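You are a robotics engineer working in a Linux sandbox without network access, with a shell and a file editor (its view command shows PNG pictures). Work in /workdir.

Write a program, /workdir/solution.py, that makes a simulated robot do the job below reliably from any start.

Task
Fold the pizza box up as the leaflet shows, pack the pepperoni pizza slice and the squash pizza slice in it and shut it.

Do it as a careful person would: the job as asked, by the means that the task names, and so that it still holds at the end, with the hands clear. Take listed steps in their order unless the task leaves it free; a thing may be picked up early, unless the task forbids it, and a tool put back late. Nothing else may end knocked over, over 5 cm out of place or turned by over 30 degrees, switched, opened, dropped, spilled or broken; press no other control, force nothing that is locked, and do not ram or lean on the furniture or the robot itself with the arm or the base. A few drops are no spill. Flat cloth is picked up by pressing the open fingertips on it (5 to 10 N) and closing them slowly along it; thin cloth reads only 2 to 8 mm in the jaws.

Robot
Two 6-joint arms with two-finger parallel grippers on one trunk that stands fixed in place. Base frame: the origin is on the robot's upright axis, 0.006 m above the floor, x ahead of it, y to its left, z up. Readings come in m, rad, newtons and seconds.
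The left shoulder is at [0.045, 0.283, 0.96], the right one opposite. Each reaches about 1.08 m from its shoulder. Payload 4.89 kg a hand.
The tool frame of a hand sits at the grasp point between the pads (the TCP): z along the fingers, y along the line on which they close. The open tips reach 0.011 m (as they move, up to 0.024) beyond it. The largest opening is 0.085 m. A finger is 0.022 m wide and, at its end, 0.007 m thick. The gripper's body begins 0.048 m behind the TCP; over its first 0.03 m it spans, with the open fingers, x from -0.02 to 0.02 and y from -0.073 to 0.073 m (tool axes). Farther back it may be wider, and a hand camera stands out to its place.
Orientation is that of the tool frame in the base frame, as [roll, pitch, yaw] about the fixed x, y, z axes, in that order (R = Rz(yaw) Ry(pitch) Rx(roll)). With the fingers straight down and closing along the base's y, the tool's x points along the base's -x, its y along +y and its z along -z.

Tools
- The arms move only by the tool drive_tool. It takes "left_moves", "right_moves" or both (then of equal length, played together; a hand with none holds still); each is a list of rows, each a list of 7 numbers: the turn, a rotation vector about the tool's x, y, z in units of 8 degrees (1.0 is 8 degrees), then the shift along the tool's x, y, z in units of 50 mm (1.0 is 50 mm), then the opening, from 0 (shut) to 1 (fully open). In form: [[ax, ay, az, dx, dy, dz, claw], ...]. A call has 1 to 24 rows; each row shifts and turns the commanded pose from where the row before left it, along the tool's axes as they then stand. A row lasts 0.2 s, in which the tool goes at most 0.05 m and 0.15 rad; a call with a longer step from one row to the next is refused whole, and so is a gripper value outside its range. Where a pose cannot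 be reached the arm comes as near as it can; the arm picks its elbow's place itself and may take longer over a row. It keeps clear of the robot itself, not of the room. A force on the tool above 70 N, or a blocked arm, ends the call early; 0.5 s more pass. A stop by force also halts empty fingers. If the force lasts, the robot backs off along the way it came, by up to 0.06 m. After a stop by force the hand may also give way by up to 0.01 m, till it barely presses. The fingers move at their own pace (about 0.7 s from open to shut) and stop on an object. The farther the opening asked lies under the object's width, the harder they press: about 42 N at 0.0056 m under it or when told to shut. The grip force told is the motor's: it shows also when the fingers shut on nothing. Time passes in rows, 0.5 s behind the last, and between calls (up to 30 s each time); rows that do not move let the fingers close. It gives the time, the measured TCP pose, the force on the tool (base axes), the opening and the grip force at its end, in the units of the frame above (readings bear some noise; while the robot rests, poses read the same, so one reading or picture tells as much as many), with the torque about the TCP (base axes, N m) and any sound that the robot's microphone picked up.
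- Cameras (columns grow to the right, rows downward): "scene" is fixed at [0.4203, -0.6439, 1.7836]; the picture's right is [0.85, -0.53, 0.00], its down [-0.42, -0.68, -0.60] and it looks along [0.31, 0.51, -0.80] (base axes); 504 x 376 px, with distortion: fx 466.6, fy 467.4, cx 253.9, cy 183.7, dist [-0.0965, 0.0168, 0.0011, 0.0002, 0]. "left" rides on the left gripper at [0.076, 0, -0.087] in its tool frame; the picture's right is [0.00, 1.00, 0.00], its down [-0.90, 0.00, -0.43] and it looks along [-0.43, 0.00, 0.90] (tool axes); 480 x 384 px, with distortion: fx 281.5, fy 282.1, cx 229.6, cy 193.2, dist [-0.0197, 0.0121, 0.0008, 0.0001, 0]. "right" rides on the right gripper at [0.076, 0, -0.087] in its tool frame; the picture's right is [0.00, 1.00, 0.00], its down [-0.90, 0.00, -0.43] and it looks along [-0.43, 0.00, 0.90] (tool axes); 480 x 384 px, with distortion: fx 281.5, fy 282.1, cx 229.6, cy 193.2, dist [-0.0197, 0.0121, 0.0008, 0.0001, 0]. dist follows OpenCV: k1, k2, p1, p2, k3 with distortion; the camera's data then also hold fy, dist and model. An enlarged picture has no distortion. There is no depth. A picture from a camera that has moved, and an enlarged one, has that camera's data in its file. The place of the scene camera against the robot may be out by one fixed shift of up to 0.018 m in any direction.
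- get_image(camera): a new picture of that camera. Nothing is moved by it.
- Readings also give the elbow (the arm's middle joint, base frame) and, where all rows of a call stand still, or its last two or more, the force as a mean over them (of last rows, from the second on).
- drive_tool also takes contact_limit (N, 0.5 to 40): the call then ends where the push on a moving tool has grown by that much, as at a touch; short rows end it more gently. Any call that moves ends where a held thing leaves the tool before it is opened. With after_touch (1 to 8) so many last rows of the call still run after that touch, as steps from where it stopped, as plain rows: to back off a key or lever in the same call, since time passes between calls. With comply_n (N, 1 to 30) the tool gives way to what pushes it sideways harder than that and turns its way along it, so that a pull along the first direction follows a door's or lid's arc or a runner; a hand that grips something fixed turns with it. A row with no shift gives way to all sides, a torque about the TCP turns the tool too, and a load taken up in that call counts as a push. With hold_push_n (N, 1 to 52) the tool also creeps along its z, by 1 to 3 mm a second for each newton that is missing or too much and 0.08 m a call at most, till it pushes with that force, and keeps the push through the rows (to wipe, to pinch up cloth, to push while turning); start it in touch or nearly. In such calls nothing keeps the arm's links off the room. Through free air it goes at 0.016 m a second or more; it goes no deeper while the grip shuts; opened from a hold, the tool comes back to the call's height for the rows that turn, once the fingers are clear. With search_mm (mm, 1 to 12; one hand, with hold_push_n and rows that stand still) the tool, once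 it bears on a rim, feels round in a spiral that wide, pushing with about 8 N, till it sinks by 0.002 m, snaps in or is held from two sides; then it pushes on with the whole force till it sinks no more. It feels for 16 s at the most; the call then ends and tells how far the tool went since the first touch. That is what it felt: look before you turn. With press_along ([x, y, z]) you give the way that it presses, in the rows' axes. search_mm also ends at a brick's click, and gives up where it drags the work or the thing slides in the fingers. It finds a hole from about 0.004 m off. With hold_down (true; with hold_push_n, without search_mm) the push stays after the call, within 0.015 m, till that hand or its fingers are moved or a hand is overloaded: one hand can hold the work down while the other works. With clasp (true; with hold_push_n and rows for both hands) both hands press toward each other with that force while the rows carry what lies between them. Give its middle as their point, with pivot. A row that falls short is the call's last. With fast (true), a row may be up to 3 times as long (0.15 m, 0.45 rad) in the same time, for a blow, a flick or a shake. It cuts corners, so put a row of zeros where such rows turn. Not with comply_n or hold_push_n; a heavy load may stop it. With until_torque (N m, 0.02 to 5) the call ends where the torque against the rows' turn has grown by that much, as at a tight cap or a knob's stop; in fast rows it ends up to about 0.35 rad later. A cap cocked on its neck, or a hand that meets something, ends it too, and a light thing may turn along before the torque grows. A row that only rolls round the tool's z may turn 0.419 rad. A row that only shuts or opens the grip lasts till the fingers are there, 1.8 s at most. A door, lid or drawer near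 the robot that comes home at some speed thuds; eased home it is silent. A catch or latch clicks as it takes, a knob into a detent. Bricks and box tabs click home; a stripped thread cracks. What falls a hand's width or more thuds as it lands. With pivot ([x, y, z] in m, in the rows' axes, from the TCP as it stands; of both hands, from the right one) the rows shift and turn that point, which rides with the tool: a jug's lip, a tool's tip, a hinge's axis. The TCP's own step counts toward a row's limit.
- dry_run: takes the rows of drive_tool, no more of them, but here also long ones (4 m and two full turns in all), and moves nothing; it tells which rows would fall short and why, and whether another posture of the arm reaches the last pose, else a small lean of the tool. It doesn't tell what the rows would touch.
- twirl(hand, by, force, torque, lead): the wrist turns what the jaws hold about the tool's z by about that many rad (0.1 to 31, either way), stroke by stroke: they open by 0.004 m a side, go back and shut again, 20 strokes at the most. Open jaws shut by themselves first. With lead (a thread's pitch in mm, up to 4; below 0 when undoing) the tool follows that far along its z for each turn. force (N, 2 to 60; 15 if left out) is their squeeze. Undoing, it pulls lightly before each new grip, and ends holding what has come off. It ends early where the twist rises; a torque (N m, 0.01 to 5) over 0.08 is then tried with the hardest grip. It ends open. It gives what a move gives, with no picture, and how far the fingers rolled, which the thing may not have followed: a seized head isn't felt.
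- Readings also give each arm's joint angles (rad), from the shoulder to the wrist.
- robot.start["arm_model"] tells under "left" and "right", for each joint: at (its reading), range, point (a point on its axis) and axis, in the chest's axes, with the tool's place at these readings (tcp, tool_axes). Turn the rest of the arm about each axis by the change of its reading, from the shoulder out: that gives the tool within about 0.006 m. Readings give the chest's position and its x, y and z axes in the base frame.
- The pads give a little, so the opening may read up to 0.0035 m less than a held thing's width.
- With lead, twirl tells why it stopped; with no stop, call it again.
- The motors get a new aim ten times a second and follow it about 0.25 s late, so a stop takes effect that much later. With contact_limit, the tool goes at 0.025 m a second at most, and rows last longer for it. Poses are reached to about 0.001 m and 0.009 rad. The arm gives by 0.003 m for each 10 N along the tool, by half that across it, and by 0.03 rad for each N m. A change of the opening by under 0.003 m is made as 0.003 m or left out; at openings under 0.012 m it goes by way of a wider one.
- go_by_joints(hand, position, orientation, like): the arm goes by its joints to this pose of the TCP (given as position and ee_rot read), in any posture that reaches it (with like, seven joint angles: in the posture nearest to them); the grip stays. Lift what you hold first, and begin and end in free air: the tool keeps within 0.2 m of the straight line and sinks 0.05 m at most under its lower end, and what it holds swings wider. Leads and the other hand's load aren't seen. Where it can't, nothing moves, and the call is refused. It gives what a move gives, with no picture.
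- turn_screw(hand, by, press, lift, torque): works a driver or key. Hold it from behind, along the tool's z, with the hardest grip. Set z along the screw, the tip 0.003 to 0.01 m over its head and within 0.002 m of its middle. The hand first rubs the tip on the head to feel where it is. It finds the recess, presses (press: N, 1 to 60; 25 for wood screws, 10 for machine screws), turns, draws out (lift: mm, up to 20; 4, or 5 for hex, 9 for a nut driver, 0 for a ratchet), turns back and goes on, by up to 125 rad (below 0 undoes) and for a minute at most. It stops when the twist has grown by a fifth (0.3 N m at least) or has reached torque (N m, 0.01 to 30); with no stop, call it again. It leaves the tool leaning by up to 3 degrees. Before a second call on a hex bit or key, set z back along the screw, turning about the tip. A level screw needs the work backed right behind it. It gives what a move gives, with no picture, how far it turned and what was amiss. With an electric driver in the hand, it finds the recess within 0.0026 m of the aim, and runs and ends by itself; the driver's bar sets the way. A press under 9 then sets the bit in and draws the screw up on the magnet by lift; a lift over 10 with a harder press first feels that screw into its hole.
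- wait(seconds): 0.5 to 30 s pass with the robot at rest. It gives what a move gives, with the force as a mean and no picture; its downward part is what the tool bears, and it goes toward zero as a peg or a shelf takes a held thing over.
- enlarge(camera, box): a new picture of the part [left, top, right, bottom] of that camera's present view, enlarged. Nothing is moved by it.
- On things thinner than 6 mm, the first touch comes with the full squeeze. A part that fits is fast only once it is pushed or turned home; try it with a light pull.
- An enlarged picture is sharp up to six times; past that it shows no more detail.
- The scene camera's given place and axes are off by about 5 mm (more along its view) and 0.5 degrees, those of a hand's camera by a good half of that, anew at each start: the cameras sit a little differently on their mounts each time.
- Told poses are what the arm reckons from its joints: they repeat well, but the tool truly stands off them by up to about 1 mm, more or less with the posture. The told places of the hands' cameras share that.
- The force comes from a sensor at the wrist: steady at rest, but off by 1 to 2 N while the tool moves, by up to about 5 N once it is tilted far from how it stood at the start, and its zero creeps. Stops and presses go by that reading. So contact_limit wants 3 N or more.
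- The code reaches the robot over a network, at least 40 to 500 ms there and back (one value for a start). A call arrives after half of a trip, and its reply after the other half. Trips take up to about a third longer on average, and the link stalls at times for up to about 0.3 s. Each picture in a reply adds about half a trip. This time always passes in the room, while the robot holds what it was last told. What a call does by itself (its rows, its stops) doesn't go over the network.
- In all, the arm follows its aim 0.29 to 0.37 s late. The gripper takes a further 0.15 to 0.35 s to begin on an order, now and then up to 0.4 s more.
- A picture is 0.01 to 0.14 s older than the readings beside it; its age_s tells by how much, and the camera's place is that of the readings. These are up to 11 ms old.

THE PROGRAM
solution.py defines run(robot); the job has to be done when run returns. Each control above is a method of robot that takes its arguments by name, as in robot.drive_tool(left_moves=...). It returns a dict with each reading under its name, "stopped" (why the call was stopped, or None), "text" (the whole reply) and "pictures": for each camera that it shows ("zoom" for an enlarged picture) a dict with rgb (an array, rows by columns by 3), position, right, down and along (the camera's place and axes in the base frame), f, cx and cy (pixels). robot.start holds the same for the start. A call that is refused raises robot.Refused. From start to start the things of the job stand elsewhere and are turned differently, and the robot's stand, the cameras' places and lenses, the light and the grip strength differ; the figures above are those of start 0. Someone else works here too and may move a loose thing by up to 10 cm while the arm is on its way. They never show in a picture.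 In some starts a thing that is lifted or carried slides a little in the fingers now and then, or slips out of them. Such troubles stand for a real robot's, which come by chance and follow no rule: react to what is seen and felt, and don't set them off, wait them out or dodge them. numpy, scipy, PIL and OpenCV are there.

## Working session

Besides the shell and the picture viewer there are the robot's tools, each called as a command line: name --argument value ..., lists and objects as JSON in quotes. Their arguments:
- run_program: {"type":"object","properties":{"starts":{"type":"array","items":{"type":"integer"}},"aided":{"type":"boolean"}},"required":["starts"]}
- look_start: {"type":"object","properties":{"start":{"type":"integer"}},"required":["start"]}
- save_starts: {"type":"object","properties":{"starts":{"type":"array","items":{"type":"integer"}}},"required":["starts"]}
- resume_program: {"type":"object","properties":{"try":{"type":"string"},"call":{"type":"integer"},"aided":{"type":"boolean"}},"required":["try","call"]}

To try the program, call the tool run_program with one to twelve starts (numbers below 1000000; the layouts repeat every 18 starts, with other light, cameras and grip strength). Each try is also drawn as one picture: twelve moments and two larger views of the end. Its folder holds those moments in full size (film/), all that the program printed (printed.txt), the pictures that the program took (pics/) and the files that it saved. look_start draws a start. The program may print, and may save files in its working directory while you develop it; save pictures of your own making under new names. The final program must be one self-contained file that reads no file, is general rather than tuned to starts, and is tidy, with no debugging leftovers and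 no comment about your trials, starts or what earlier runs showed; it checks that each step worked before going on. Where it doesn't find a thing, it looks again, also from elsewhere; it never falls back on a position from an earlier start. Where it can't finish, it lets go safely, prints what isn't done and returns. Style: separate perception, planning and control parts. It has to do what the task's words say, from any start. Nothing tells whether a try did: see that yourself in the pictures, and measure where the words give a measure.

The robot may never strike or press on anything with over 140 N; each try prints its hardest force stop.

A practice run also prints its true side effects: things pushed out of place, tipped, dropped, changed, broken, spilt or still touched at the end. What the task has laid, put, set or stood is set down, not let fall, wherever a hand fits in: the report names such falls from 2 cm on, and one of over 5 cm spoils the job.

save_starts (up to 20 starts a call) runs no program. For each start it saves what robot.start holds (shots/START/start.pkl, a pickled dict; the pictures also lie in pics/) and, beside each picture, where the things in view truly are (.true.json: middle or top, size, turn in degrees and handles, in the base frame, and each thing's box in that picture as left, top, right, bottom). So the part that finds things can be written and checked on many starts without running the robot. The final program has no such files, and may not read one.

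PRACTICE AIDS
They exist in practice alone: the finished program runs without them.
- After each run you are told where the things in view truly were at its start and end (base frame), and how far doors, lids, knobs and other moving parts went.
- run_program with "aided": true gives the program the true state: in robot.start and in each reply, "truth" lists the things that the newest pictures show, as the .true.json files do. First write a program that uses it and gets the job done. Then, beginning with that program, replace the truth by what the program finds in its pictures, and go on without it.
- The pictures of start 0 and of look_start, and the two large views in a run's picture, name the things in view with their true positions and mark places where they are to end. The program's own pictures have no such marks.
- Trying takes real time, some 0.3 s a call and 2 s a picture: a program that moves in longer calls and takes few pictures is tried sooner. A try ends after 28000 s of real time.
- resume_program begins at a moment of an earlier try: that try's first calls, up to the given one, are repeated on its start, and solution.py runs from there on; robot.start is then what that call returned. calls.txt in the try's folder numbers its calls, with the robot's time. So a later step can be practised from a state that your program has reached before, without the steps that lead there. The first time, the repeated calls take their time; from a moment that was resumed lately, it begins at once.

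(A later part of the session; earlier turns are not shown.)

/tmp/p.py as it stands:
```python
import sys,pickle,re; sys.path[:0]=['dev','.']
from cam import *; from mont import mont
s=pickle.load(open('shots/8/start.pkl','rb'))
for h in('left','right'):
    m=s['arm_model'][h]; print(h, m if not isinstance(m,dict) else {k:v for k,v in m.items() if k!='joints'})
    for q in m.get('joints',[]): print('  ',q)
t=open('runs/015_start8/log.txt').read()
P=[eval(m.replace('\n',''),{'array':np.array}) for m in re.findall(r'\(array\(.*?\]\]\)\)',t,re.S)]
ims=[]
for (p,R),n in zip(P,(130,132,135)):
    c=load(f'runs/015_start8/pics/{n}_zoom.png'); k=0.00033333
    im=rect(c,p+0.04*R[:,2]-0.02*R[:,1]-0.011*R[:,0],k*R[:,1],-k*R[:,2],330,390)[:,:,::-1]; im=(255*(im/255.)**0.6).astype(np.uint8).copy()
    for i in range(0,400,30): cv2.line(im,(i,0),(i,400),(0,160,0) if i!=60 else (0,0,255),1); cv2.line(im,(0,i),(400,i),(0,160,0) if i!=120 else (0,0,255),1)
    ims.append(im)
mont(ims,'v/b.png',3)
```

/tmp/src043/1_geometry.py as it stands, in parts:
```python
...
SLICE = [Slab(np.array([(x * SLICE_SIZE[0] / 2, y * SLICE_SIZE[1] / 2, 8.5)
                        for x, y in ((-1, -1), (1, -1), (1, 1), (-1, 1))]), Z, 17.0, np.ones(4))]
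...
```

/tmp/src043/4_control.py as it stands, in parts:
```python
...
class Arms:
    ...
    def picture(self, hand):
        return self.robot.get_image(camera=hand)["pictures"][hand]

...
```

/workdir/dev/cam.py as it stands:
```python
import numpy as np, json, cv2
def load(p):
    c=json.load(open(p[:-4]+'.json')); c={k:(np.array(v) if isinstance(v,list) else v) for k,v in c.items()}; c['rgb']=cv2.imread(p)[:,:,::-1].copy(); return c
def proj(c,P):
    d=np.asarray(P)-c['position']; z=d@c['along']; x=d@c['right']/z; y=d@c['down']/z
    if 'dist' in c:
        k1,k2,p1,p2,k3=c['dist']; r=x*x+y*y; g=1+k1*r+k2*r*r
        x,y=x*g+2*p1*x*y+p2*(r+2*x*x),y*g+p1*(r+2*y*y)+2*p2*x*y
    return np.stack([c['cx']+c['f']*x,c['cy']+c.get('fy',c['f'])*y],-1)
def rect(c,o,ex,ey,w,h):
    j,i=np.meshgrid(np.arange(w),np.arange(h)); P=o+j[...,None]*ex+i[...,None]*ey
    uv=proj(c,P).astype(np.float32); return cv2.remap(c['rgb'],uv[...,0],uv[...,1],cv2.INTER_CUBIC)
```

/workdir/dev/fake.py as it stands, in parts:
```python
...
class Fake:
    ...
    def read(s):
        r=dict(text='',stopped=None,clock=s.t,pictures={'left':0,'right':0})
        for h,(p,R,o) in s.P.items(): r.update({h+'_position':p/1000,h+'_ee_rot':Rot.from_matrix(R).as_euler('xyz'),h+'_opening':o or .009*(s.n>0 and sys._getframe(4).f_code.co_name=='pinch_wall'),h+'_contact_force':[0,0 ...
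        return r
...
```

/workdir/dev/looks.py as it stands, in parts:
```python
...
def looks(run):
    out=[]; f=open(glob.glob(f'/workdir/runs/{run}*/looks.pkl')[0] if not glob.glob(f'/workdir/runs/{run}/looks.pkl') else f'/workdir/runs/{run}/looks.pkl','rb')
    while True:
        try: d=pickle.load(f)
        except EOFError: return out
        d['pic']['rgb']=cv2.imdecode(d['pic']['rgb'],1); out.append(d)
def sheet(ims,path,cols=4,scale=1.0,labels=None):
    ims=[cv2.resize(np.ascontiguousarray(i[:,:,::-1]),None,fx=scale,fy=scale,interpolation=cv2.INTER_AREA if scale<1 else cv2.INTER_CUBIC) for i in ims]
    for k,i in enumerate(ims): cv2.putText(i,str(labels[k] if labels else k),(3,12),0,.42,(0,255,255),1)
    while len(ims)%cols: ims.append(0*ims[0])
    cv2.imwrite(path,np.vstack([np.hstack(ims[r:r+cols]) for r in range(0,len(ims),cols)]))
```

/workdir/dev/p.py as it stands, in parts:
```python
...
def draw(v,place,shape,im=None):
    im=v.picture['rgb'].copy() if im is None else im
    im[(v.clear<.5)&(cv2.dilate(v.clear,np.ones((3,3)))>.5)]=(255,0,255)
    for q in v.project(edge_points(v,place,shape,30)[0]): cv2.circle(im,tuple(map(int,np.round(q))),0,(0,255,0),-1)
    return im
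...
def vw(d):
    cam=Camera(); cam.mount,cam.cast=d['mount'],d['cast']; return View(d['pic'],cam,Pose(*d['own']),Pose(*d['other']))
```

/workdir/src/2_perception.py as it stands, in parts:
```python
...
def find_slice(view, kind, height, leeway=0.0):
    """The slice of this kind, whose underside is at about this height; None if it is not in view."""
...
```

```bash
cd /workdir && cat src/5_job.py
```

```text
# ======================================================================== the job

SET_TIME = 4.0  # seconds for which a fold is held, so that the crease takes
TRIES = 3


class Job:
    """The steps. Each one looks before it acts and checks its result, so that it can be tried again."""

    def __init__(self, robot):
        self.arms = Arms(robot)
        self.cameras = {hand: Camera() for hand in HANDS}
        self.box = self.edge = None
        self.folds = dict.fromkeys(PANELS, 0.0)

    # ---- moves in the frame of the box

    def hand(self, end):
        return "left" if end * self.box.handed > 0 else "right"

    def at(self, end):
        return self.box.local_pose(self.arms.aim[self.hand(end)])

    def truly_at(self, end):
        return self.box.local_pose(self.arms.measured(self.hand(end)))

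    def go(self, end, *poses, **options):
        hand = self.hand(end)
        return self.arms.drive({hand: [steepened(hand, self.box.pose(p)) for p in poses]}, **options)

    def hop(self, end, goal):
        """The way to a pose over the top of the box."""
        height = max(100, 55 + max(slab.outline[:, 2].max() for slab in box_shape(self.folds)))
        return [shifted(p, max(0.0, height - p.p[2]) * Z) for p in (self.at(end), goal)] + [goal]

    def fly(self, end, pose):
        """Goes to a pose high in the air, or as near to it as the arm reaches."""
        pose, now = self.box.local_pose(drawn_in(self.hand(end), self.box.pose(pose))), self.at(end)
        if np.linalg.norm(pose.p - now.p) > 20 or not np.allclose(pose.R, now.R, atol=0.1) or pose.gap != now.gap:
            self.go(end, *self.hop(end, pose))

    def park(self, end):
        self.fly(end, parked(end))

    def hold(self, end, x, y, R, force=18.0):
        """Pins the card to the table with shut fingers."""
        hand, spot = self.hand(end), tip_on(vec(x, y, CARD / 2), R)
        if self.arms.force(hand)[2] > force / 2 and np.linalg.norm(self.at(end).p - spot.p) < 15:
            return
        self.park(-end)
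        self.go(end, *self.hop(end, shifted(spot, 16 * Z)), *[shifted(spot, z * Z) for z in (9, 5, 2)])
        self.arms.press(hand, force, vec(-0.2, 0, -1))
        if self.arms.force(hand)[2] < force / 2 or abs(self.at(end).p[2] - spot.p[2]) > 8:
            raise Trouble("the finger does not pin the card")

    def sink(self, end, goal):
        """Makes up for the give of the arm, till the fingers truly are as low as the goal."""
        for depth in np.arange(2, 17, 2):
            self.go(end, *[shifted(goal, -depth * Z)] * 3)
            if self.truly_at(end).p[2] < goal.p[2] + 0.5:
                break

    def swing_by_rim(self, end, path):
        outside, beside = way_under(path[0])
        self.go(end, *self.hop(end, outside))
        self.go(end, beside, *path, step=14)

    def withdraw(self):
        """Sets a held slice down, lets go and draws both hands out, the one that pins the card last."""
        if self.arms.aim[PACKER].gap == SLICE_GRIP and self.arms.grip(PACKER) > 0.6:
            self.arms.drive({PACKER: [shifted(self.arms.aim[PACKER], -80 * Z)]}, step=2, contact_limit=3)
        for hand in sorted(HANDS, key=lambda h: h in self.arms.pressing):
            pose = self.arms.measured(hand)
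            if pose.gap > 3 and self.arms.grip(hand) > 0.6:
                pose = pose._replace(gap=min(pose.gap + 11, MAX_GAP))
                self.arms.drive({hand: [pose] * 3})
            if self.box and pose.p[2] < self.box.origin[2] + 200:
                out = shifted(pose, -70 * pose.R[:, 2])
                self.arms.drive({hand: [steepened(hand, shifted(out, z * Z)) for z in (0, 60)]}, step=15)
        if self.box:
            for end in sorted((FRONT, BACK), key=lambda e: -self.at(e).p[2]):
                self.park(end)

    # ---- looking

    def view(self, hand):
        other = HANDS[hand == "left"]
        return View(self.arms.picture(hand), self.cameras[hand], self.arms.measured(hand), self.arms.measured(other))

    def look(self, end, y, *creases):
        """Finds the box anew from above, with the angles of these creases."""
        for pose in (overview(y), overview(80, 360), overview(80 + end * 120, 400)):
            self.fly(end, pose)
            seen = track_box(self.view(self.hand(end)), self.box, self.folds, creases)
            if seen:
                self.box, self.folds = seen
                return
            if self.hand(-end) not in self.arms.pressing:
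                self.park(-end)
        raise Trouble("the box is not to be seen")

    def survey(self):
        """Finds the blank, the table's height and edge, and how the cameras sit on the hands."""
        for x, y, z in ((640, 0, 1120), (700, 100, 1180), (700, -100, 1180)):
            self.arms.drive({"left": [Pose(vec(x, y + 160, z), PLUMB, 0.0)] * 3,
                             "right": [Pose(vec(x, y - 220, z), PLUMB, 0.0)] * 3})
            views = [self.view(hand) for hand in HANDS]
            self.box = find_blank(views)
            if self.box:
                break
        else:
            raise Trouble("the blank is not to be seen")
        views = []
        for end in (BACK, FRONT):
            self.park(-end)
            for pose in (Pose(vec(0, 80 + end * 200, 200), upright(end), 0.0), overview(80 + end * 100, 380),
                         overview(80 + end * 20)):
                self.fly(end, pose)
                views.append(self.view(self.hand(end)))
        if min(box_share(view, self.box, self.folds) for view in views) < 0.4:
            raise Trouble("the blank has been moved")
        self.go(FRONT, Pose(vec(-30, -50, TIP + 22), PLUMB, 0.0))
        self.arms.press(self.hand(FRONT), 8, seconds=4)
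        self.box = touched = calibrate(views, self.box.moved(dz=self.truly_at(FRONT).p[2] - TIP - 1))
        self.look(FRONT, 40)
        if np.linalg.norm(self.box.origin - touched.origin) > 15:
            raise Trouble("the blank has been moved")

    def find_edge(self):
        for back in (70, 130, 10):
            self.fly(FRONT, self.box.local_pose(Pose(self.box.origin + vec(-back, 0, 330), PLUMB, 0.0)))
            edge = find_table_edge(self.view(self.hand(FRONT)), self.box)
            if edge:
                break
        else:
            raise Trouble("the table's edge is not to be seen")
        from_above = Pose(vec(90, edge.local(self.box.origin)[1] - 60, 300), PLUMB, 0.0)
        self.fly(FRONT, self.box.local_pose(edge.pose(from_above)))
        self.edge = find_table_edge(self.view(self.hand(FRONT)), self.box) or edge

    # ---- sliding

    def push(self, goal, wary):
        """Fingertips gliding on the table push the blank by its two ends; if wary, only where it is still there."""
        def both(poses, **options):
            self.arms.drive({self.hand(end): poses(sides[end], end) for end in sides}, **options)

        start, sides = self.box, pushing_sides(end_errors(self.box, goal))
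        shift, turn = goal.origin - start.origin, goal.yaw - start.yaw
        way = [start.moved(t * shift[0], t * shift[1], t * turn) for t in np.linspace(0, 1, 5)]
        both(lambda side, end: [start.pose(p) for p in self.hop(end, shifted(pusher(side, end, 12), 30 * Z))])
        if wary and min(box_share(self.view(hand), start, self.folds) for hand in HANDS) < 0.4:
            return
        both(lambda side, end: [start.pose(shifted(pusher(side, end, 12), z * Z)) for z in (6, 2, 0, 0)]
             + [place.pose(pusher(side, end)) for place in way], step=10)
        both(lambda side, end: [goal.pose(shifted(pusher(side, end, 6), z * Z)) for z in (1, 50)])
        self.box = goal

    def slide_to_edge(self):
        self.find_edge()
        self.look(FRONT, 40)
        goal, wary = work_place(self.box, self.edge), True
        for _ in range(8):
            if max(map(abs, end_errors(self.box, goal).values())) < 7 and abs(goal.local(self.box.origin)[1]) < 20:
                return
            before = self.box
            self.push(goal, wary)
            self.park(BACK)
            self.look(FRONT, 40)
            wary = np.linalg.norm(self.box.origin - before.origin) > 10
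        raise Trouble("the blank does not come to the table's edge")

    # ---- folding

    def start_far_flap(self, presser, hinge, lift_y, width):
        """Pins a far flap to the table and tilts the blank, so that the flap stands up a little afterward."""
        R = rot(X, -presser * 15) @ rot(Z, presser * 25) @ tool(-Z, X)
        self.hold(presser, hinge[0] + 24, hinge[1], R, 20.0)
        up = tilt_path(vec(hinge[0], lift_y, 0), 2 * hinge[0] + width, np.linspace(-3, 60, 9), -presser)
        self.swing_by_rim(-presser, up)
        self.arms.wait(SET_TIME)
        self.go(-presser, *(way_under(up[0]) + up)[::-1], step=30)

    def fold_long_flap(self, name, y, width, least):
        """Folds a side or a wing nearly flat, till it stays at the least angle."""
        hinge = vec(PANELS[name].hinge[0], y, 0)
        side, ears = np.sign(hinge[0]), [ear for ear in PANELS if PANELS[ear].parent == name]
        self.hold(FRONT, 0, y - 35, upright(FRONT, 35))
        self.look(BACK, y + 75)
        for _ in range(TRIES):
            start = self.folds[name] + (8 if side == FAR and self.folds[name] < 45 else -8)
            path = long_flap_path(hinge, width, np.linspace(start, 160, 13))
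            if side == NEAR:
                self.swing_by_rim(BACK, path)
            else:
                self.go(BACK, *self.hop(BACK, shifted(path[0], 20 * X)))
                self.go(BACK, *path, step=14)
            self.sink(BACK, shifted(path[-1], vec(side * 2, 0, -3)))
            self.arms.wait(SET_TIME)
            self.go(BACK, *long_flap_path(hinge, width, np.linspace(145, 75, 5)), step=20)
            self.folds.update({name: 95}, **dict.fromkeys(ears, -35))
            self.look(BACK, y + 75, name, *ears)
            if self.folds[name] >= least:
                return
            if self.folds[name] < 65:
                self.folds.update(dict.fromkeys([name, *ears], 0.0))
                break
        raise Trouble(f"the {name} does not stay up")

    def fold_side(self, side):
        if side == FAR and self.folds[SIDE[FAR]] < 65:
            self.start_far_flap(FRONT, vec(SIDE_X, 0, 0), 30, SIDE_H)
            self.folds.update({SIDE[FAR]: 21, "back wall": 3, "lid": -1.3})
        self.fold_long_flap(SIDE[side], 20, SIDE_H, 86)

    def fold_wing(self, side):
        if side == FAR and self.folds[WING[FAR]] < 65:
            self.start_far_flap(BACK, vec(WING_X, 255, 0), 205, WING_H)
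            self.folds.update({WING[FAR]: 21, "back wall": 0, "lid": 0})
        self.fold_long_flap(WING[side], 240, WING_H, 88)

    def fold_ears(self, end):
        self.hold(-end, 0, -end * 20, upright(-end, 35))
        self.look(end, end * 95)
        for more in (0, 6, 12, None):
            due = [side for side in (FAR, NEAR) if self.folds[EAR[side, end]] < 70]
            if not due:
                return
            if more is None:
                raise Trouble("an ear does not stay in")
            for side in due:
                stop = (160 if end == BACK else 147) + more
                path = ear_path(side, end, np.linspace(-65, stop, 16))
                self.go(end, *self.hop(end, path[0]))
                self.go(end, *path, step=16)
                self.arms.wait(SET_TIME)
                self.go(end, *ear_path(side, end, np.linspace(stop - 20, 75, 4)))
                self.folds[EAR[side, end]] = 88
            self.look(end, end * 95, *SIDE.values(), EAR[NEAR, end], EAR[FAR, end])

    def raise_end_wall(self, end, name):
        path = end_flap_path(end * WALL_Y, 84, 62, np.linspace(-8, 86, 8))
        self.swing_by_rim(end, path)
        self.folds[name] = 45
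        self.arms.wait(SET_TIME)
        self.go(end, *path[:2:-1], shifted(path[3], -45 * X))

    def straighten_sides(self):
        for side in (NEAR, FAR):
            a, b = (Pose(vec(side * x, -55, 32 + TIP), upright(FRONT, 15), 0.0) for x in (130, 97))
            self.go(FRONT, *self.hop(FRONT, a))
            self.go(FRONT, b, b, b, a, step=12)

    def roll_over(self):
        path = push_over_path()
        self.go(FRONT, *self.hop(FRONT, shifted(path[0], -35 * Y)))
        if self.go(FRONT, *path, step=8, contact_limit=16):
            raise Trouble("the fingers catch on the front wall")
        for pose in roll_in_path():
            self.go(FRONT, pose, pose)

    def pinch_wall(self):
        """Squeezes the doubled wall shut; the jaws draw upward meanwhile, which helps the tabs over the base."""
        for _ in range(TRIES):
            self.go(FRONT, *[on_front_wall(4, 14, 5)] * 4)
            for height in range(4, 22, 3):
                self.go(FRONT, *[on_front_wall(height, 0, 1)] * 4)
                if 7 < self.truly_at(FRONT).gap < 11.5:
                    self.go(FRONT, *[on_front_wall(height, 30)] * 4, on_front_wall(70, 30))
                    return
            self.go(FRONT, *[on_front_wall(19, 32, 8)] * 4, on_front_wall(4, 32, 8), step=6)
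        raise Trouble("the inner wall does not come down")

    def seat_tabs(self):
        """Presses on top of the doubled wall till both tabs have clicked into their slots."""
        for x in (0, 45, -25):
            self.go(FRONT, *[shifted(on_front_wall(z, 0), x * X) for z in (70, 70, 70, 58, 53)])
            self.arms.press(self.hand(FRONT), 32, seconds=1.4)
            if self.arms.clicks >= 2:
                return
        raise Trouble("the tabs do not click into their slots")

    def fold_front_wall(self):
        self.hold(BACK, 0, 20, upright(BACK, 35))
        self.look(FRONT, -95, "front wall")
        if self.folds["front wall"] < 35:
            self.raise_end_wall(FRONT, "front wall")
        self.straighten_sides()
        if min(self.folds["front wall"], self.folds["inner wall"]) < 80:
            self.roll_over()
            self.pinch_wall()
        self.folds.update(dict.fromkeys(("front wall", "wall top", "inner wall", *SIDE.values()), 90))
        self.seat_tabs()
        self.park(FRONT)
        self.look(BACK, 60, "front wall")
        if self.folds["front wall"] < 80:
            raise Trouble("the front wall springs open")

    def fold_flap(self):
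        for stop in (140, 150, 160):
            self.hold(FRONT, 0, 255, upright(FRONT, 35), 22)
            path = end_flap_path(FLAP_Y, 68, 28, np.linspace(-15, stop, 11))
            self.swing_by_rim(BACK, path)
            self.arms.wait(SET_TIME)
            self.go(BACK, path[-3], shifted(path[-3], 30 * Y))
            self.folds.update({"flap": 76, "back wall": 2.5, "lid": -1.3})
            self.park(BACK)
            self.look(FRONT, 150, "flap")
            if self.folds["flap"] > 62:
                return
        raise Trouble("the lid's flap does not stay up")

    def raise_back_wall(self):
        self.hold(FRONT, 0, -10, upright(FRONT, 20))
        self.raise_end_wall(BACK, "back wall")
        self.park(BACK)
        self.look(FRONT, 0, "back wall")
        if self.folds["back wall"] < 14:
            raise Trouble("the back wall does not stay up")

    # ---- packing

    def spot(self, kind, pose=None):
        """Looks for a slice that lies on the table, on the board or in the box."""
        if pose:
            self.arms.drive({PACKER: [pose] * 2})
        return find_slice(self.view(PACKER), kind, self.box.origin[2] + 5, 7)

    def locate(self, kind):
        for x, y in ((740, -350), (680, -120), (680, -560), (850, -200), (850, -500), (620, 80)):
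            place = self.spot(kind, drawn_in(PACKER, Pose(vec(x, y, self.box.origin[2] + 330), PLUMB, MAX_GAP)))
            if place:
                self.fly(-self.box.handed, self.box.local_pose(slice_view(place)))
                place = self.spot(kind)
            if place:
                return place
        raise Trouble(f"the {kind} slice is not to be seen")

    def reach_for(self, kind):
        """Brings the open jaws over a slice, following it for as long as it is found elsewhere."""
        place = None
        for _ in range(8):
            place = place or self.locate(kind)
            grasp = slice_grasp(place)
            if grasp is None:
                path, place = rake_path(place), None
                self.arms.drive({PACKER: [shifted(path[0], 30 * Z), path[0]]})
                self.arms.drive({PACKER: path[1:]}, step=10)
                continue
            before, place = place, self.spot(kind, shifted(grasp, 60 * Z))
            if place and np.linalg.norm(place.origin - before.origin) < 15 and slice_grasp(place):
                return place
        raise Trouble(f"the {kind} slice cannot be reached")

    def take(self, kind):
        """Feels for what the slice lies on and grips it gently just above that."""
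        place = self.reach_for(kind)
        grasp = slice_grasp(place)
        if max(abs(self.box.local(place.origin))) < SIDE_X:
            place.origin[2] = self.box.origin[2] + CARD / 2
            grasp = slice_grasp(place)._replace(gap=62.0)
            self.arms.drive({PACKER: [shifted(grasp, 60 * Z)] * 2})
        else:
            self.arms.drive({PACKER: [shifted(grasp, 20 * Z)] * 2})
            if not self.arms.drive({PACKER: [shifted(grasp, -25 * Z)]}, step=2, contact_limit=3.5):
                raise Trouble("the fingers feel nothing under the slice")
            felt = self.arms.measured(PACKER).p[2] - tip_on(place.origin, grasp.R, grasp.gap).p[2]
            if felt > 9:
                raise Trouble("a finger came down on something")
            place, grasp = place.moved(dz=felt), shifted(grasp, felt * Z)
        self.arms.drive({PACKER: [grasp] * 2}, step=8)
        view = self.view(PACKER)
        seen = find_slice(view, kind, place.origin[2])
        if not seen or np.linalg.norm(seen.origin - place.origin) > 12:
            raise Trouble(f"the {kind} slice is not between the fingers")
        for gap in CLOSING:
            self.arms.drive({PACKER: [grasp._replace(gap=gap)]})
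        return place, topping(view, place)

    def carry(self, kind, place, pattern):
        end = -self.box.handed
        path, goal = carry_path(self.arms.aim[PACKER], place, self.box, BERTHS[kind])
        self.arms.drive({PACKER: path[:1]}, step=4)
        self.arms.drive({PACKER: path[1:]}, step=22)
        held = find_held(self.view(PACKER), pattern, goal)
        if held is None or self.arms.grip(PACKER) < 0.6:
            raise Trouble(f"the {kind} slice has slipped from the fingers")
        over = self.box.local_pose(shifted(path[-1], goal.origin - held.origin))
        self.go(end, over, shifted(over, (1 - OVER_BERTH) * Z), step=5)
        self.go(end, *[self.at(end)._replace(gap=CLOSING[0])] * 3)
        self.go(end, shifted(self.at(end), 60 * Z), step=15)

    def packed(self, kind):
        self.look(-self.box.handed, 0, "back wall")
        place = find_slice(self.view(PACKER), kind, self.box.origin[2] + CARD / 2)
        return place is not None and in_berth(place, self.box, BERTHS[kind])

    def pack(self, kind):
        self.park(self.box.handed)
        if not self.packed(kind):
            self.carry(kind, *self.take(kind))
            if not self.packed(kind):
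                raise Trouble(f"the {kind} slice does not lie in its place")

    # ---- shutting

    def lower_lid(self):
        """One hand props the front wall while the other brings the lid down; then the first takes the lid over."""
        self.go(FRONT, *self.hop(FRONT, against_end_wall(FRONT, 25)), against_end_wall(FRONT, 6),
                against_end_wall(FRONT, 0))
        path = lid_path()
        self.go(BACK, *self.hop(BACK, shifted(path[0], 40 * Y)))
        self.go(BACK, *path, step=14)
        self.folds.update({"back wall": 90, "lid": 68})
        clear = against_end_wall(FRONT, 40)
        self.go(FRONT, clear, shifted(clear, 110 * Z), shifted(astride_flap(19, 22, 34), 45 * Z))
        self.go(FRONT, astride_flap(19, 22, 34), step=12)
        self.go(BACK, shifted(self.at(BACK), 40 * Z))

    def prop_back_wall(self):
        self.go(BACK, *self.hop(BACK, against_end_wall(BACK, 30)))
        self.go(BACK, against_end_wall(BACK, 0), step=8)

    def lid_slope(self):
        self.park(BACK)
        self.look(FRONT, 0, "back wall", "lid")
        return 180 - self.folds["back wall"] - self.folds["lid"]

    def shut(self):
        if self.lid_slope() > 10:
            self.lower_lid()
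            self.prop_back_wall()
            for stage in ((19, 35, 26), (19, 48, 19), (14, 48, 19), (8, 48, 19), (4, 22, 19), (0, 0, 19)):
                self.go(FRONT, *[astride_flap(*stage)] * 2, step=6)
            self.folds.update({"lid": 90, "flap": 90})
        else:
            self.prop_back_wall()
        self.go(FRONT, *[on_front_wall(z, 0, 5) for z in (70, 70, 70, 58, 53)])
        self.arms.press(self.hand(FRONT), 18)
        self.go(BACK, *[against_end_wall(BACK, -4)] * 3, against_end_wall(BACK, 30), step=8)
        if self.lid_slope() > 3:
            raise Trouble("the lid does not stay down")

    def push_back(self):
        """Pushes the box fully onto the table."""
        a, b = (Pose(vec(x, 0, 15 + TIP), PLUMB, MAX_GAP) for x in (-125, -25))
        self.go(FRONT, *self.hop(FRONT, a))
        self.go(FRONT, b, shifted(b, -15 * X), step=8)
        self.box = Place(self.box.point(74 * X), self.box.yaw, self.box.handed)
        self.lid_slope()

    def steps(self):
        return [
            ("find the blank", self.survey),
            ("slide the blank to the table's edge", self.slide_to_edge),
            *[(f"fold up the {SIDE[side]}", partial(self.fold_side, side)) for side in (FAR, NEAR)],
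            ("fold in the back ears", partial(self.fold_ears, BACK)),
            ("fold in the front ears", partial(self.fold_ears, FRONT)),
            ("roll the front wall over the ears", self.fold_front_wall),
            *[(f"fold up the {WING[side]}", partial(self.fold_wing, side)) for side in (FAR, NEAR)],
            ("fold up the lid's flap", self.fold_flap),
            ("raise the back wall", self.raise_back_wall),
            *[(f"pack the {kind} slice", partial(self.pack, kind)) for kind in BERTHS],
            ("shut the lid", self.shut),
            ("push the box back onto the table", self.push_back),
        ]

    def attempt(self, step):
        """Tries a step a few times. Returns None once it has worked, else the last trouble."""
        trouble = None
        for _ in range(TRIES):
            try:
                if trouble and self.edge:
                    self.look(FRONT, 60)
                return step()
            except Trouble as caught:
                trouble = caught
            with suppress(Trouble):
                self.withdraw()
        return trouble


def run(robot):
    job = Job(robot)
    steps = job.steps()
    for number, (_, step) in enumerate(steps):
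        trouble = job.attempt(step)
        if trouble:
            print(f"Gave up because {trouble}. Not done: " + "; ".join(name for name, _ in steps[number:]) + ".")
            return
    print("The box is folded, packed and shut.")
```

```bash
cd /workdir && cat dev/hook.py dev/p.py dev/ed.py dev/res.sh dev/sum.py
```

```text
# ---------------- development hooks
import sys
np.set_printoptions(precision=1, suppress=True, linewidth=200)
_LOG=open('log.txt','w')
def log(*a): print(*a,file=_LOG,flush=True)
TRUTH={}; VERBOSE=[True]
AB={'left side':'LS','right side':'RS','left front ear':'LF','right front ear':'RF','left back ear':'LB','right back ear':'RB','front wall':'FW','wall top':'WT','inner wall':'IW','back wall':'BW','lid':'LD','left lid wing':'LW','right lid wing':'RW','lid flap':'FL'}
EDGES={0:(0.807,0.09,0.59,-0.092),1:(0.854,-0.034,0.712,0),2:(0.754,-0.165,0.5775,0.048),3:(0.782,-0.147,0.6585,0.1),4:(0.779,-0.059,0.6335,0.064),5:(0.759,-0.118,0.6335,0.072),6:(0.752,0.1,0.5655,-0.108),7:(0.744,-0.084,0.6,-0.008),8:(0.808,-0.02,0.6075,-0.064),9:(0.777,-0.021,0.631,-0.068),10:(0.81,0.094,0.6,-0.1),11:(0.82,-0.015,0.641,0.02),12:(0.864,-0.084,0.6505,0.112),13:(0.807,0.05,0.5875,-0.112),14:(0.754,-0.02,0.602,-0.004),15:(0.741,0.014,0.616,-0.108),16:(0.799,0.129,0.655,-0.112),17:(0.77,0.101,0.5515,0.02)}
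class Spy:
    """logs every call: only the hinge angles / box pose that changed"""
    def __init__(s,robot):
        s._r=robot; s.start=robot.start; s.Refused=robot.Refused; s.n=0; s.seen={}; s.note(robot.start,'start',{})
    def note(s,r,name,kw):
        for t in r.get('truth') or []: TRUTH[t['name'].replace('pizza box ','')]=dict(t,t=s.n)
        out=[]
        for k,v in AB.items():
            if k in TRUTH and abs(TRUTH[k]['now']-s.seen.get(k,0))>1.5: s.seen[k]=TRUTH[k]['now']; out.append(f"{v}{s.seen[k]:.0f}")
        for k in ('pizza box','pepperoni pizza slice','squash pizza slice'):
            if k in TRUTH:
                b=TRUTH[k]; q=np.array([*(1000*np.array(b['centre'])),b['yaw'],b.get('tilt',0)])
                if np.abs(q-s.seen.get(k,0)).max()>1.2: s.seen[k]=q; out.append(k[:3]+str(np.int32(np.round(q)).tolist()).replace(' ',''))
        for h in ('left','right'):
            if h+'_moves' in kw:
                f=np.array(r[h+'_contact_force'])
                if np.linalg.norm(f)>4: out.append(h[0].upper()+str(np.int32(np.round(f)).tolist()).replace(' ',''))
                if r[h+'_grasp_force']>1.5 and r[h+'_opening']>.001: out.append(f"grip {1000*r[h+'_opening']:.1f}/{r[h+'_grasp_force']}")
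        if name in ('drive_tool','wait'):
            out+=['>>'+l[:220] for l in r['text'].split('\n') if not l.startswith(('clock','left_','right_','chest','left joints','right joints'))]
        f=sys._getframe(2)
        while f.f_back and f.f_code.co_name in ('drive','go','press','wait','call','<lambda>','both','shot','let_up'): f=f.f_back
        if out and VERBOSE[0]: log(s.n,f.f_code.co_name[:14],' '.join(out))
    def __getattr__(s,name):
        def call(**kw):
            r=getattr(s._r,name)(**kw); s.n+=1; s.note(r,name,kw); return r
        return call
def true_box():
    T=TRUTH; b=T['pizza box']; c=1000*np.array(b['centre'])
    M={'left side':(-86.5,0),'right side':(86.5,0),'front wall':(0,-91.5),'back wall':(0,91.5)}
    if abs(T.get('back wall',{'now':0})['now'])<2: M.update({'lid':(0,139.4),'lid flap':(0,312.7),'left lid wing':(-82.1,226.4),'right lid wing':(82.1,226.4)})
    ks=[k for k in M if k in T and T[k]['t']==b['t']]
    a=np.array([0]+[complex(*M[k]) for k in ks]); w=np.array([complex(*c[:2])]+[1000*complex(*T[k]['pivot'][:2]) for k in ks])
    q=((w-w.mean())*np.conj(a-a.mean())).sum()+3000*np.exp(1j*np.radians(b['yaw'])); q/=abs(q); o=w.mean()-q*a.mean(); yaw=np.degrees(np.angle(q))
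    return Place((o.real,o.imag,1000*np.mean(b['foot_top_z']+[b['centre'][2]])),wrap(yaw,180),1 if abs(yaw)<90 else -1)
def true_state():
    box=true_box(); b=TRUTH['pizza box']
    if 'z' not in TRUTH: TRUTH['z']=box.origin[2]; TRUTH['start']=box
    box.origin[2]=TRUTH['z']; n,f=('left','right') if box.handed>0 else ('right','left'); folds={'base':0.0}
    for k in PANELS:
        if k!='base': folds[k]=TRUTH.get(k.replace('near',n).replace('far',f).replace('wing','lid wing').replace('flap','lid flap'),{'now':0})['now']
    return box,folds
def true_edge():
    box=TRUTH['start']; e=min(EDGES.values(),key=lambda e:np.hypot(e[0]*1000-box.origin[0],e[1]*1000-box.origin[1]))
    return Place((1000*e[2],0,box.origin[2]),-np.degrees(np.arctan(e[3])),box.handed)
def true_slice(kind):
    t=TRUTH[kind+' pizza slice']; return Place(1000*vec(*t['centre'][:2],t['foot_top_z'][0]),t['yaw'])
import pickle
_view=Job.view; LOOKS=[]
def view(self,hand):
    A=self.arms; pic=A.picture(hand); A.picture=lambda h: pic
    try: v=_view(self,hand)
    finally: del A.picture
    f=sys._getframe(1); tag=[]
    while f.f_code.co_name not in('run','attempt') and f.f_back: tag.append(f.f_code.co_name); f=f.f_back
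    pl=lambda b: b and (b.origin.tolist(),float(b.yaw),b.handed)
    d=dict(n=A.robot.n,tag='/'.join(tag[::-1]),hand=hand,pic=dict(pic,rgb=cv2.imencode('.png',pic['rgb'])[1]),own=tuple(A.measured(hand)),other=tuple(A.measured(HANDS[hand=='left'])),box=pl(self.box),folds=dict(self.folds),mount=self.cameras[hand].mount,cast=self.cameras[hand].cast,creases=sys._getframe(1).f_locals.get('creases'))
    if 'pizza box' in TRUTH:
        b,fo=true_state(); d.update(tbox=pl(b),tfolds=fo,slices={k:TRUTH.get(k+' pizza slice') for k in ('pepperoni','squash')})
    with open('looks.pkl','ab') as o: pickle.dump(d,o)
    return v
Job.view=view
_track=track_box
def track_box(view,box,folds,creases):
    r=_track(view,box,folds,creases); ab=lambda n:''.join(w[0] for w in n.split())
    if r is None: log('  LOST')
    elif 'pizza box' in TRUTH:
        b,f=true_state(); e=np.r_[b.local(r[0].origin)[:2],wrap(r[0].yaw-b.yaw)]; bad=[c for c in creases if abs(r[1][c]-f[c])>4]
        if bad or (abs(e)>(2.5,2.5,1)).any(): log('  look err',e,*[f"{ab(c)} {r[1][c]:.0f}/{f[c]:.0f}" for c in bad])
    else: log('  look',r[0].origin[:2],f'{r[0].yaw:.1f} {box_share(view,*r):.2f}',*[f"{ab(c)} {r[1][c]:.0f}" for c in creases])
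    return r
Trouble.__init__=lambda s,m: (log('TROUBLE',m),Exception.__init__(s,m))[1]
_att=Job.attempt
def attempt(self,step):
    n=self.arms.robot.n; k=getattr(self,'k',0); self.k=k+1; log('==',k,self.steps()[k][0],'call',n,'t',self.arms.reading['clock'])
    pl=lambda b: b and (b.origin.tolist(),float(b.yaw),b.handed)
    pickle.dump(dict(n=n,box=pl(self.box),edge=pl(self.edge),folds=self.folds,cams={h:vars(c) for h,c in self.cameras.items()},aim={h:tuple(p) for h,p in self.arms.aim.items()},pressing=self.arms.pressing,clicks=self.arms.clicks,z=TRUTH.get('z')),open(f'state{k}.pkl','wb'))
    return _att(self,step)
Job.attempt=attempt
def resumed(robot,state,k,stop=99):
    S=pickle.loads(state); job=Job(robot); job.k=k; job.box=Place(*S['box']); job.edge=S['edge'] and Place(*S['edge']); job.folds=S['folds']; robot.n=S['n']
    for h in HANDS: vars(job.cameras[h]).update(S['cams'][h]); job.arms.aim[h]=Pose(*S['aim'][h])
    job.arms.pressing=S['pressing']; job.arms.clicks=S['clicks']
    if S['z']: TRUTH['z']=S['z']
    for name,step in job.steps()[k:stop]:
        if job.attempt(step): return print('gave up',name)
    return job
_run=run
def run(robot):
    s=Spy(robot)
    if 'pizza box' in TRUTH: true_state()
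    try: _run(s)
    except Exception:
        import traceback; log(traceback.format_exc()); print('CRASH')
"""offline perception check on recorded looks"""
import sys,time; sys.path.insert(0,'/workdir/dev')
from looks import *
from fake import source
G=source(); globals().update(G); np.set_printoptions(precision=1,suppress=True,linewidth=200)
def mk(d,m): return View(d['pic'],m[d['hand']],Pose(*d['own']),Pose(*d['other']))
def err(b,d): t=Place(*d['tbox']); return np.r_[t.local(b.origin),wrap(b.yaw-t.yaw)]
def draw(v,place,shape,im=None):
    im=v.picture['rgb'].copy() if im is None else im
    im[(v.clear<.5)&(cv2.dilate(v.clear,np.ones((3,3)))>.5)]=(255,0,255)
    for q in v.project(edge_points(v,place,shape,30)[0]): cv2.circle(im,tuple(map(int,np.round(q))),0,(0,255,0),-1)
    return im
def calib(L,show=True):
    S=[d for d in L if d['tag'].startswith('survey')]; m={h:Camera() for h in ('left','right')}; V=[mk(d,m) for d in S]; t=time.time()
    b=find_blank(V[:2]); e0=err(b,S[0]); b.origin[2]=S[0]['tbox'][0][2]-.5; t1=time.time()
    b=calibrate(V[:6],b)
    if show: print('find',e0,f'{t1-t:.1f}s cal',err(b,S[0]),m['left'].mount,m['right'].mount,f'{time.time()-t1:.1f}s')
    return b,m,V

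def vw(d):
    cam=Camera(); cam.mount,cam.cast=d['mount'],d['cast']; return View(d['pic'],cam,Pose(*d['own']),Pose(*d['other']))
def sub(f,a,b):
    s=open(f).read(); assert s.count(a)==1,(f,a,s.count(a)); open(f,'w').write(s.replace(a,b))
def between(f,a,b,new):
    s=open(f).read(); i=s.index(a); j=s.index(b,i); open(f,'w').write(s[:i]+new+s[j:])
G,V,P,C,J=['/workdir/src/'+n+'.py' for n in ('1_geometry','2_perception','3_planning','4_control','5_job')]
#!/bin/bash
# dev/res.sh RUN STEP [STOP] [extra.py]: builds solution.py that resumes RUN at step STEP; prints the call number
cd /workdir; python3 - "$@" <<'P'
import sys,pickle
b=open(f'runs/{sys.argv[1]}/state{sys.argv[2]}.pkl','rb').read(); print('call',pickle.loads(b)['n'])
open('/tmp/res.py','w').write(f"\n_run=lambda s: resumed(s,{b!r},{sys.argv[2]},{sys.argv[3] if len(sys.argv)>3 else 99})\n")
P
./build.sh dev/hook.py /tmp/res.py $4
"""compact summary of aided/unaided run logs: python3 dev/sum.py 042"""
import sys,glob,re
for d in sorted(glob.glob(f'/workdir/runs/{sys.argv[1]}*')):
    S={}; mx={}; out=[]; k=None; piz=None; p0=None; F=0; errs=[0,0,0]
    want={2:'RS LS',3:'RS LS',4:'RB LB',5:'RF LF',6:'WT',7:'RW LW',8:'RW LW',9:'FL',10:'BW LD',13:'BW LD FL'}
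    def flush():
        global F
        if k is None: return
        t=[f"{n}{S.get(n,0)}" for n in want.get(k,'').split() if k not in(2,7)]
        if piz and p0 and k not in (1,14):
            m=[a-b for a,b in zip(piz,p0)]; m[3]=(m[3]+180)%360-180
            if max(abs(m[0]),abs(m[1]))>5 or abs(m[3])>2: t.append(f'mv{m[0]},{m[1]},{m[3]}')
        if F>(36 if k==6 else 24): t.append(f'F{F}')
        if t: out.append(f"{k}:"+','.join(t))
        F=0
    for l in open(d+'/log.txt'):
        if l.startswith('=='): flush(); k=int(l.split()[1]); p0=piz; continue
        if l.startswith(('TROUBLE','  LOST','Traceback','NOTE')): out.append(f'\n   [{k}] '+l.strip()[:110]); continue
        if 'look err' in l:
            e=[abs(float(v)) for v in re.search(r'\[(.*?)\]',l).group(1).split()]; errs=[max(a,b) for a,b in zip(errs,e)]; continue
        if 'left the tool' in l: out.append(f'({k}:left-tool)')
        if 'heard' in l: out.append('('+l.split('heard: ')[1].strip()[:30]+')')
        for n,v in re.findall(r' ([A-Z]{2})(-?\d+)',l): S[n]=int(v)
        m=re.search(r'piz\[(.*?)\]',l)
        if m: piz=[int(v) for v in m.group(1).split(',')]
        for f in re.findall(r' [LR]\[(.*?)\]',l): F=max(F,int(sum(int(v)**2 for v in f.split(','))**.5))
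    flush(); print(d.split('/')[-1],' '.join(out),'err',errs)
```

```bash
cd /workdir && for s in 33 10; do echo "#### $s"; awk '/== 11/,/== 13/' runs/044_start$s/log.txt | grep -v "look err" | cut -c1-200; done; grep -n "pep\[" runs/044_start33/log.txt | head
```

```text
#### 33
== 11 pack the pepperoni slice call 178 t 445.9
185 spot pep[893,-301,767,-87,0]
190 take >>stopped in row 13 (right hand): the force on the tool changed by as much as was asked; the commanded pose now lies on the row's line, as far along as the tool got
TROUBLE a finger came down on something
206 take >>stopped in row 11 (right hand): the force on the tool changed by as much as was asked; the commanded pose now lies on the row's line, as far along as the tool got
TROUBLE a finger came down on something
221 take >>stopped in row 11 (right hand): the force on the tool changed by as much as was asked; the commanded pose now lies on the row's line, as far along as the tool got
TROUBLE a finger came down on something
#### 10
== 11 pack the pepperoni slice call 174 t 469.9
184 take >>stopped in row 21 (right hand): the force on the tool changed by as much as was asked; the commanded pose now lies on the row's line, as far along as the tool got
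189 take pep[900,-274,765,112,0]
190 take grip 47.9/2.4
191 carry pep[900,-274,772,112,0] grip 47.9/1.7
192 carry pep[695,-100,820,-87,0]
193 carry pep[661,75,792,-87,0] grip 47.9/2.2
195 carry pep[661,72,762,-87,0] grip 47.9/2.2
196 carry pep[661,72,758,-87,0]
== 12 pack the squash slice call 200 t 517.5
209 take squ[837,-302,765,106,0]
210 take >>stopped in row 12 (right hand): the force on the tool changed by as much as was asked; the commanded pose now lies on the row's line, as far along as the tool got
TROUBLE a finger came down on something
225 take >>stopped in row 21 (right hand): the force on the tool changed by as much as was asked; the commanded pose now lies on the row's line, as far along as the tool got
231 take grip 47.9/2.2
232 carry squ[838,-302,772,106,0] grip 47.9/1.6
233 carry squ[602,55,819,93,0] grip 47.9/1.9
234 carry squ[592,73,791,93,0] grip 47.9/2.4
236 carry squ[592,71,761,93,0]
237 carry squ[592,71,758,92,0]
== 13 shut the lid call 241 t 591.9
1:0 run piz[741,14,749,16,0] pep[863,-304,767,-86,0] squ[963,-305,767,-93,0]
92:185 spot pep[893,-301,767,-87,0]
```

```bash
cd /workdir && for s in 11 12; do echo "#### $s"; awk '/== 11/,/== 13/' runs/044_start$s/log.txt | grep -v "look err" | cut -c1-170; done; cat dev/looks.py
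```

```text
#### 11
== 11 pack the pepperoni slice call 177 t 477.1
187 take >>stopped in row 19 (right hand): the force on the tool changed by as much as was asked; the commanded pose now lies on the row's line, as far along as the tool 
193 take grip 48.4/2.0
194 carry pep[890,-449,771,-21,0] grip 48.4/2.3
195 carry pep[785,-298,753,43,0] >>stopped in row 14 (right hand): the held thing left the tool; the commanded pose is now the measured one
TROUBLE the pepperoni slice has slipped from the fingers
212 take >>stopped in row 20 (right hand): the force on the tool changed by as much as was asked; the commanded pose now lies on the row's line, as far along as the tool 
218 take grip 48.0/2.6
219 carry pep[785,-297,761,43,0] grip 48.0/2.2
220 carry pep[708,-13,791,84,0] grip 48.0/2.6
222 carry pep[708,-15,756,84,0] grip 48.0/3.3
223 carry piz[674,-13,745,-6,0] pep[710,-15,756,84,0]
== 12 pack the squash slice call 227 t 564.8
237 take >>stopped in row 19 (right hand): the force on the tool changed by as much as was asked; the commanded pose now lies on the row's line, as far along as the tool 
243 take grip 48.4/2.1
244 carry squ[932,-358,771,-28,0] grip 48.0/2.7
245 carry squ[673,-81,814,84,0]
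246 carry squ[643,-8,786,84,0] grip 48.0/1.7
248 carry squ[644,-10,757,84,0] grip 48.0/2.4
249 carry pep[712,-15,756,84,0]
== 13 shut the lid call 253 t 610.6
#### 12
== 11 pack the pepperoni slice call 189 t 495.5
199 take >>stopped in row 19 (right hand): the force on the tool changed by as much as was asked; the commanded pose now lies on the row's line, as far along as the tool 
205 take grip 47.6/3.0
206 carry pep[762,-377,764,-121,0] grip 47.6/2.6
207 carry pep[716,-33,784,-101,0] grip 47.6/2.3
209 carry pep[719,-35,750,-101,0] grip 47.6/2.6
== 12 pack the squash slice call 214 t 538.4
226 take >>stopped in row 20 (right hand): the force on the tool changed by as much as was asked; the commanded pose now lies on the row's line, as far along as the tool 
TROUBLE the squash slice is not between the fingers
243 take >>stopped in row 20 (right hand): the force on the tool changed by as much as was asked; the commanded pose now lies on the row's line, as far along as the tool 
TROUBLE the squash slice is not between the fingers
262 take >>stopped in row 20 (right hand): the force on the tool changed by as much as was asked; the commanded pose now lies on the row's line, as far along as the tool 
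268 take grip 47.6/2.3
269 carry squ[844,-435,764,-128,0] grip 47.6/2.0
270 carry squ[655,-41,812,-101,0] grip 47.6/2.4
271 carry squ[650,-22,784,-101,0] grip 47.6/2.7
273 carry squ[650,-23,749,-101,0] grip 47.6/2.6
== 13 shut the lid call 278 t 646.3
import pickle,cv2,numpy as np,glob
def looks(run):
    out=[]; f=open(glob.glob(f'/workdir/runs/{run}*/looks.pkl')[0] if not glob.glob(f'/workdir/runs/{run}/looks.pkl') else f'/workdir/runs/{run}/looks.pkl','rb')
    while True:
        try: d=pickle.load(f)
        except EOFError: return out
        d['pic']['rgb']=cv2.imdecode(d['pic']['rgb'],1); out.append(d)
def sheet(ims,path,cols=4,scale=1.0,labels=None):
    ims=[cv2.resize(np.ascontiguousarray(i[:,:,::-1]),None,fx=scale,fy=scale,interpolation=cv2.INTER_AREA if scale<1 else cv2.INTER_CUBIC) for i in ims]
    for k,i in enumerate(ims): cv2.putText(i,str(labels[k] if labels else k),(3,12),0,.42,(0,255,255),1)
    while len(ims)%cols: ims.append(0*ims[0])
    cv2.imwrite(path,np.vstack([np.hstack(ims[r:r+cols]) for r in range(0,len(ims),cols)]))
```

```bash
cd /workdir && cat > /tmp/a.py <<'E'
exec(open('/workdir/dev/p.py').read())
ims=[];lab=[]
for run,lo,hi in (('044_start33',180,192),('044_start10',203,228),('044_start12',217,266)):
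    for d in looks(run):
        if lo<=d['n']<=hi and ('take' in d['tag']):
            print(run,d['n'],d['tag'])
            if run=='044_start12' and 'locate' in d['tag']: continue
            if run=='044_start10' and d['n']>212 and 'locate' in d['tag']: continue
            v=vw(d); kind='pepperoni' if '33' in run else 'squash'
            z=d['box'][0][2]
            t=d['slices'][kind]
            p=find_slice(v,kind,z+5,7) if 'spot' in d['tag'] else find_slice(v,kind,1000*t['foot_top_z'][0])
            print('   ',None if p is None else (p.origin,round(p.yaw,1)),t['centre'],t['foot_top_z'],t['yaw'])
            ims.append(draw(v,p,SLICE) if p else v.picture['rgb']); lab.append(run[-2:]+' '+str(d['n']))
sheet(ims,'/workdir/v/a.png',4,0.75,lab)
E
python3 /tmp/a.py
```

```text
044_start33 182 pack/take/reach_for/locate/spot
    (array([ 862.2, -306.1,  760.7]), np.float64(-85.6)) [0.863, -0.304, 0.767] [0.757, 0.777] -86.0
044_start33 184 pack/take/reach_for/locate/spot
    (array([ 862.9, -304.8,  759.1]), np.float64(-86.4)) [0.863, -0.304, 0.767] [0.757, 0.777] -86.0
044_start33 186 pack/take/reach_for/spot
    (array([ 892.1, -303.3,  760.7]), np.float64(-87.0)) [0.893, -0.301, 0.767] [0.757, 0.777] -87.0
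044_start33 188 pack/take/reach_for/spot
    (array([ 892.6, -302.9,  760.7]), np.float64(-86.6)) [0.893, -0.301, 0.767] [0.757, 0.777] -87.0
044_start10 204 pack/take/reach_for/locate/spot
    (array([ 806.2, -305.7,  759.2]), np.float64(-74.6)) [0.807, -0.305, 0.765] [0.755, 0.775] 105.0
044_start10 206 pack/take/reach_for/locate/spot
    (array([ 808. , -305.9,  758.6]), np.float64(-75.0)) [0.807, -0.305, 0.765] [0.755, 0.775] 105.0
044_start10 208 pack/take/reach_for/spot
    (array([ 807.7, -305.6,  759.2]), np.float64(-74.6)) [0.807, -0.305, 0.765] [0.755, 0.775] 105.0
044_start10 219 pack/take/reach_for/locate/spot
044_start10 221 pack/take/reach_for/locate/spot
044_start10 223 pack/take/reach_for/spot
    (array([ 837.5, -302.6,  759.2]), np.float64(-74.0)) [0.837, -0.302, 0.765] [0.755, 0.775] 106.0
044_start10 227 pack/take
    (array([ 839.6, -309.7,  755. ]), np.float64(-74.0)) [0.837, -0.302, 0.765] [0.755, 0.775] 106.0
044_start12 218 pack/take/reach_for/locate/spot
044_start12 220 pack/take/reach_for/locate/spot
044_start12 222 pack/take/reach_for/spot
    (array([ 840.6, -451.7,  750.2]), np.float64(62.0)) [0.845, -0.436, 0.756] [0.746, 0.766] -128.0
044_start12 224 pack/take/reach_for/spot
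    (array([ 842.6, -438. ,  750.2]), np.float64(52.0)) [0.845, -0.436, 0.756] [0.746, 0.766] -128.0
044_start12 228 pack/take
    (array([ 835.1, -449.7,  746. ]), np.float64(54.8)) [0.845, -0.436, 0.756] [0.746, 0.766] -128.0
044_start12 237 pack/take/reach_for/locate/spot
044_start12 239 pack/take/reach_for/locate/spot
044_start12 241 pack/take/reach_for/spot
    (array([ 843.2, -436.8,  750.2]), np.float64(52.0)) [0.845, -0.436, 0.756] [0.746, 0.766] -128.0
044_start12 245 pack/take
    (array([ 833.5, -448.8,  746. ]), np.float64(52.6)) [0.845, -0.436, 0.756] [0.746, 0.766] -128.0
044_start12 254 pack/take/reach_for/locate/spot
044_start12 256 pack/take/reach_for/locate/spot
044_start12 258 pack/take/reach_for/spot
    (array([ 841.2, -450.4,  750.2]), np.float64(61.0)) [0.845, -0.436, 0.756] [0.746, 0.766] -128.0
044_start12 260 pack/take/reach_for/spot
    (array([ 837.7, -444.6,  750.2]), np.float64(52.4)) [0.845, -0.436, 0.756] [0.746, 0.766] -128.0
044_start12 264 pack/take
    (array([ 838., -453.,  746.]), np.float64(59.6)) [0.845, -0.436, 0.756] [0.746, 0.766] -128.0
```

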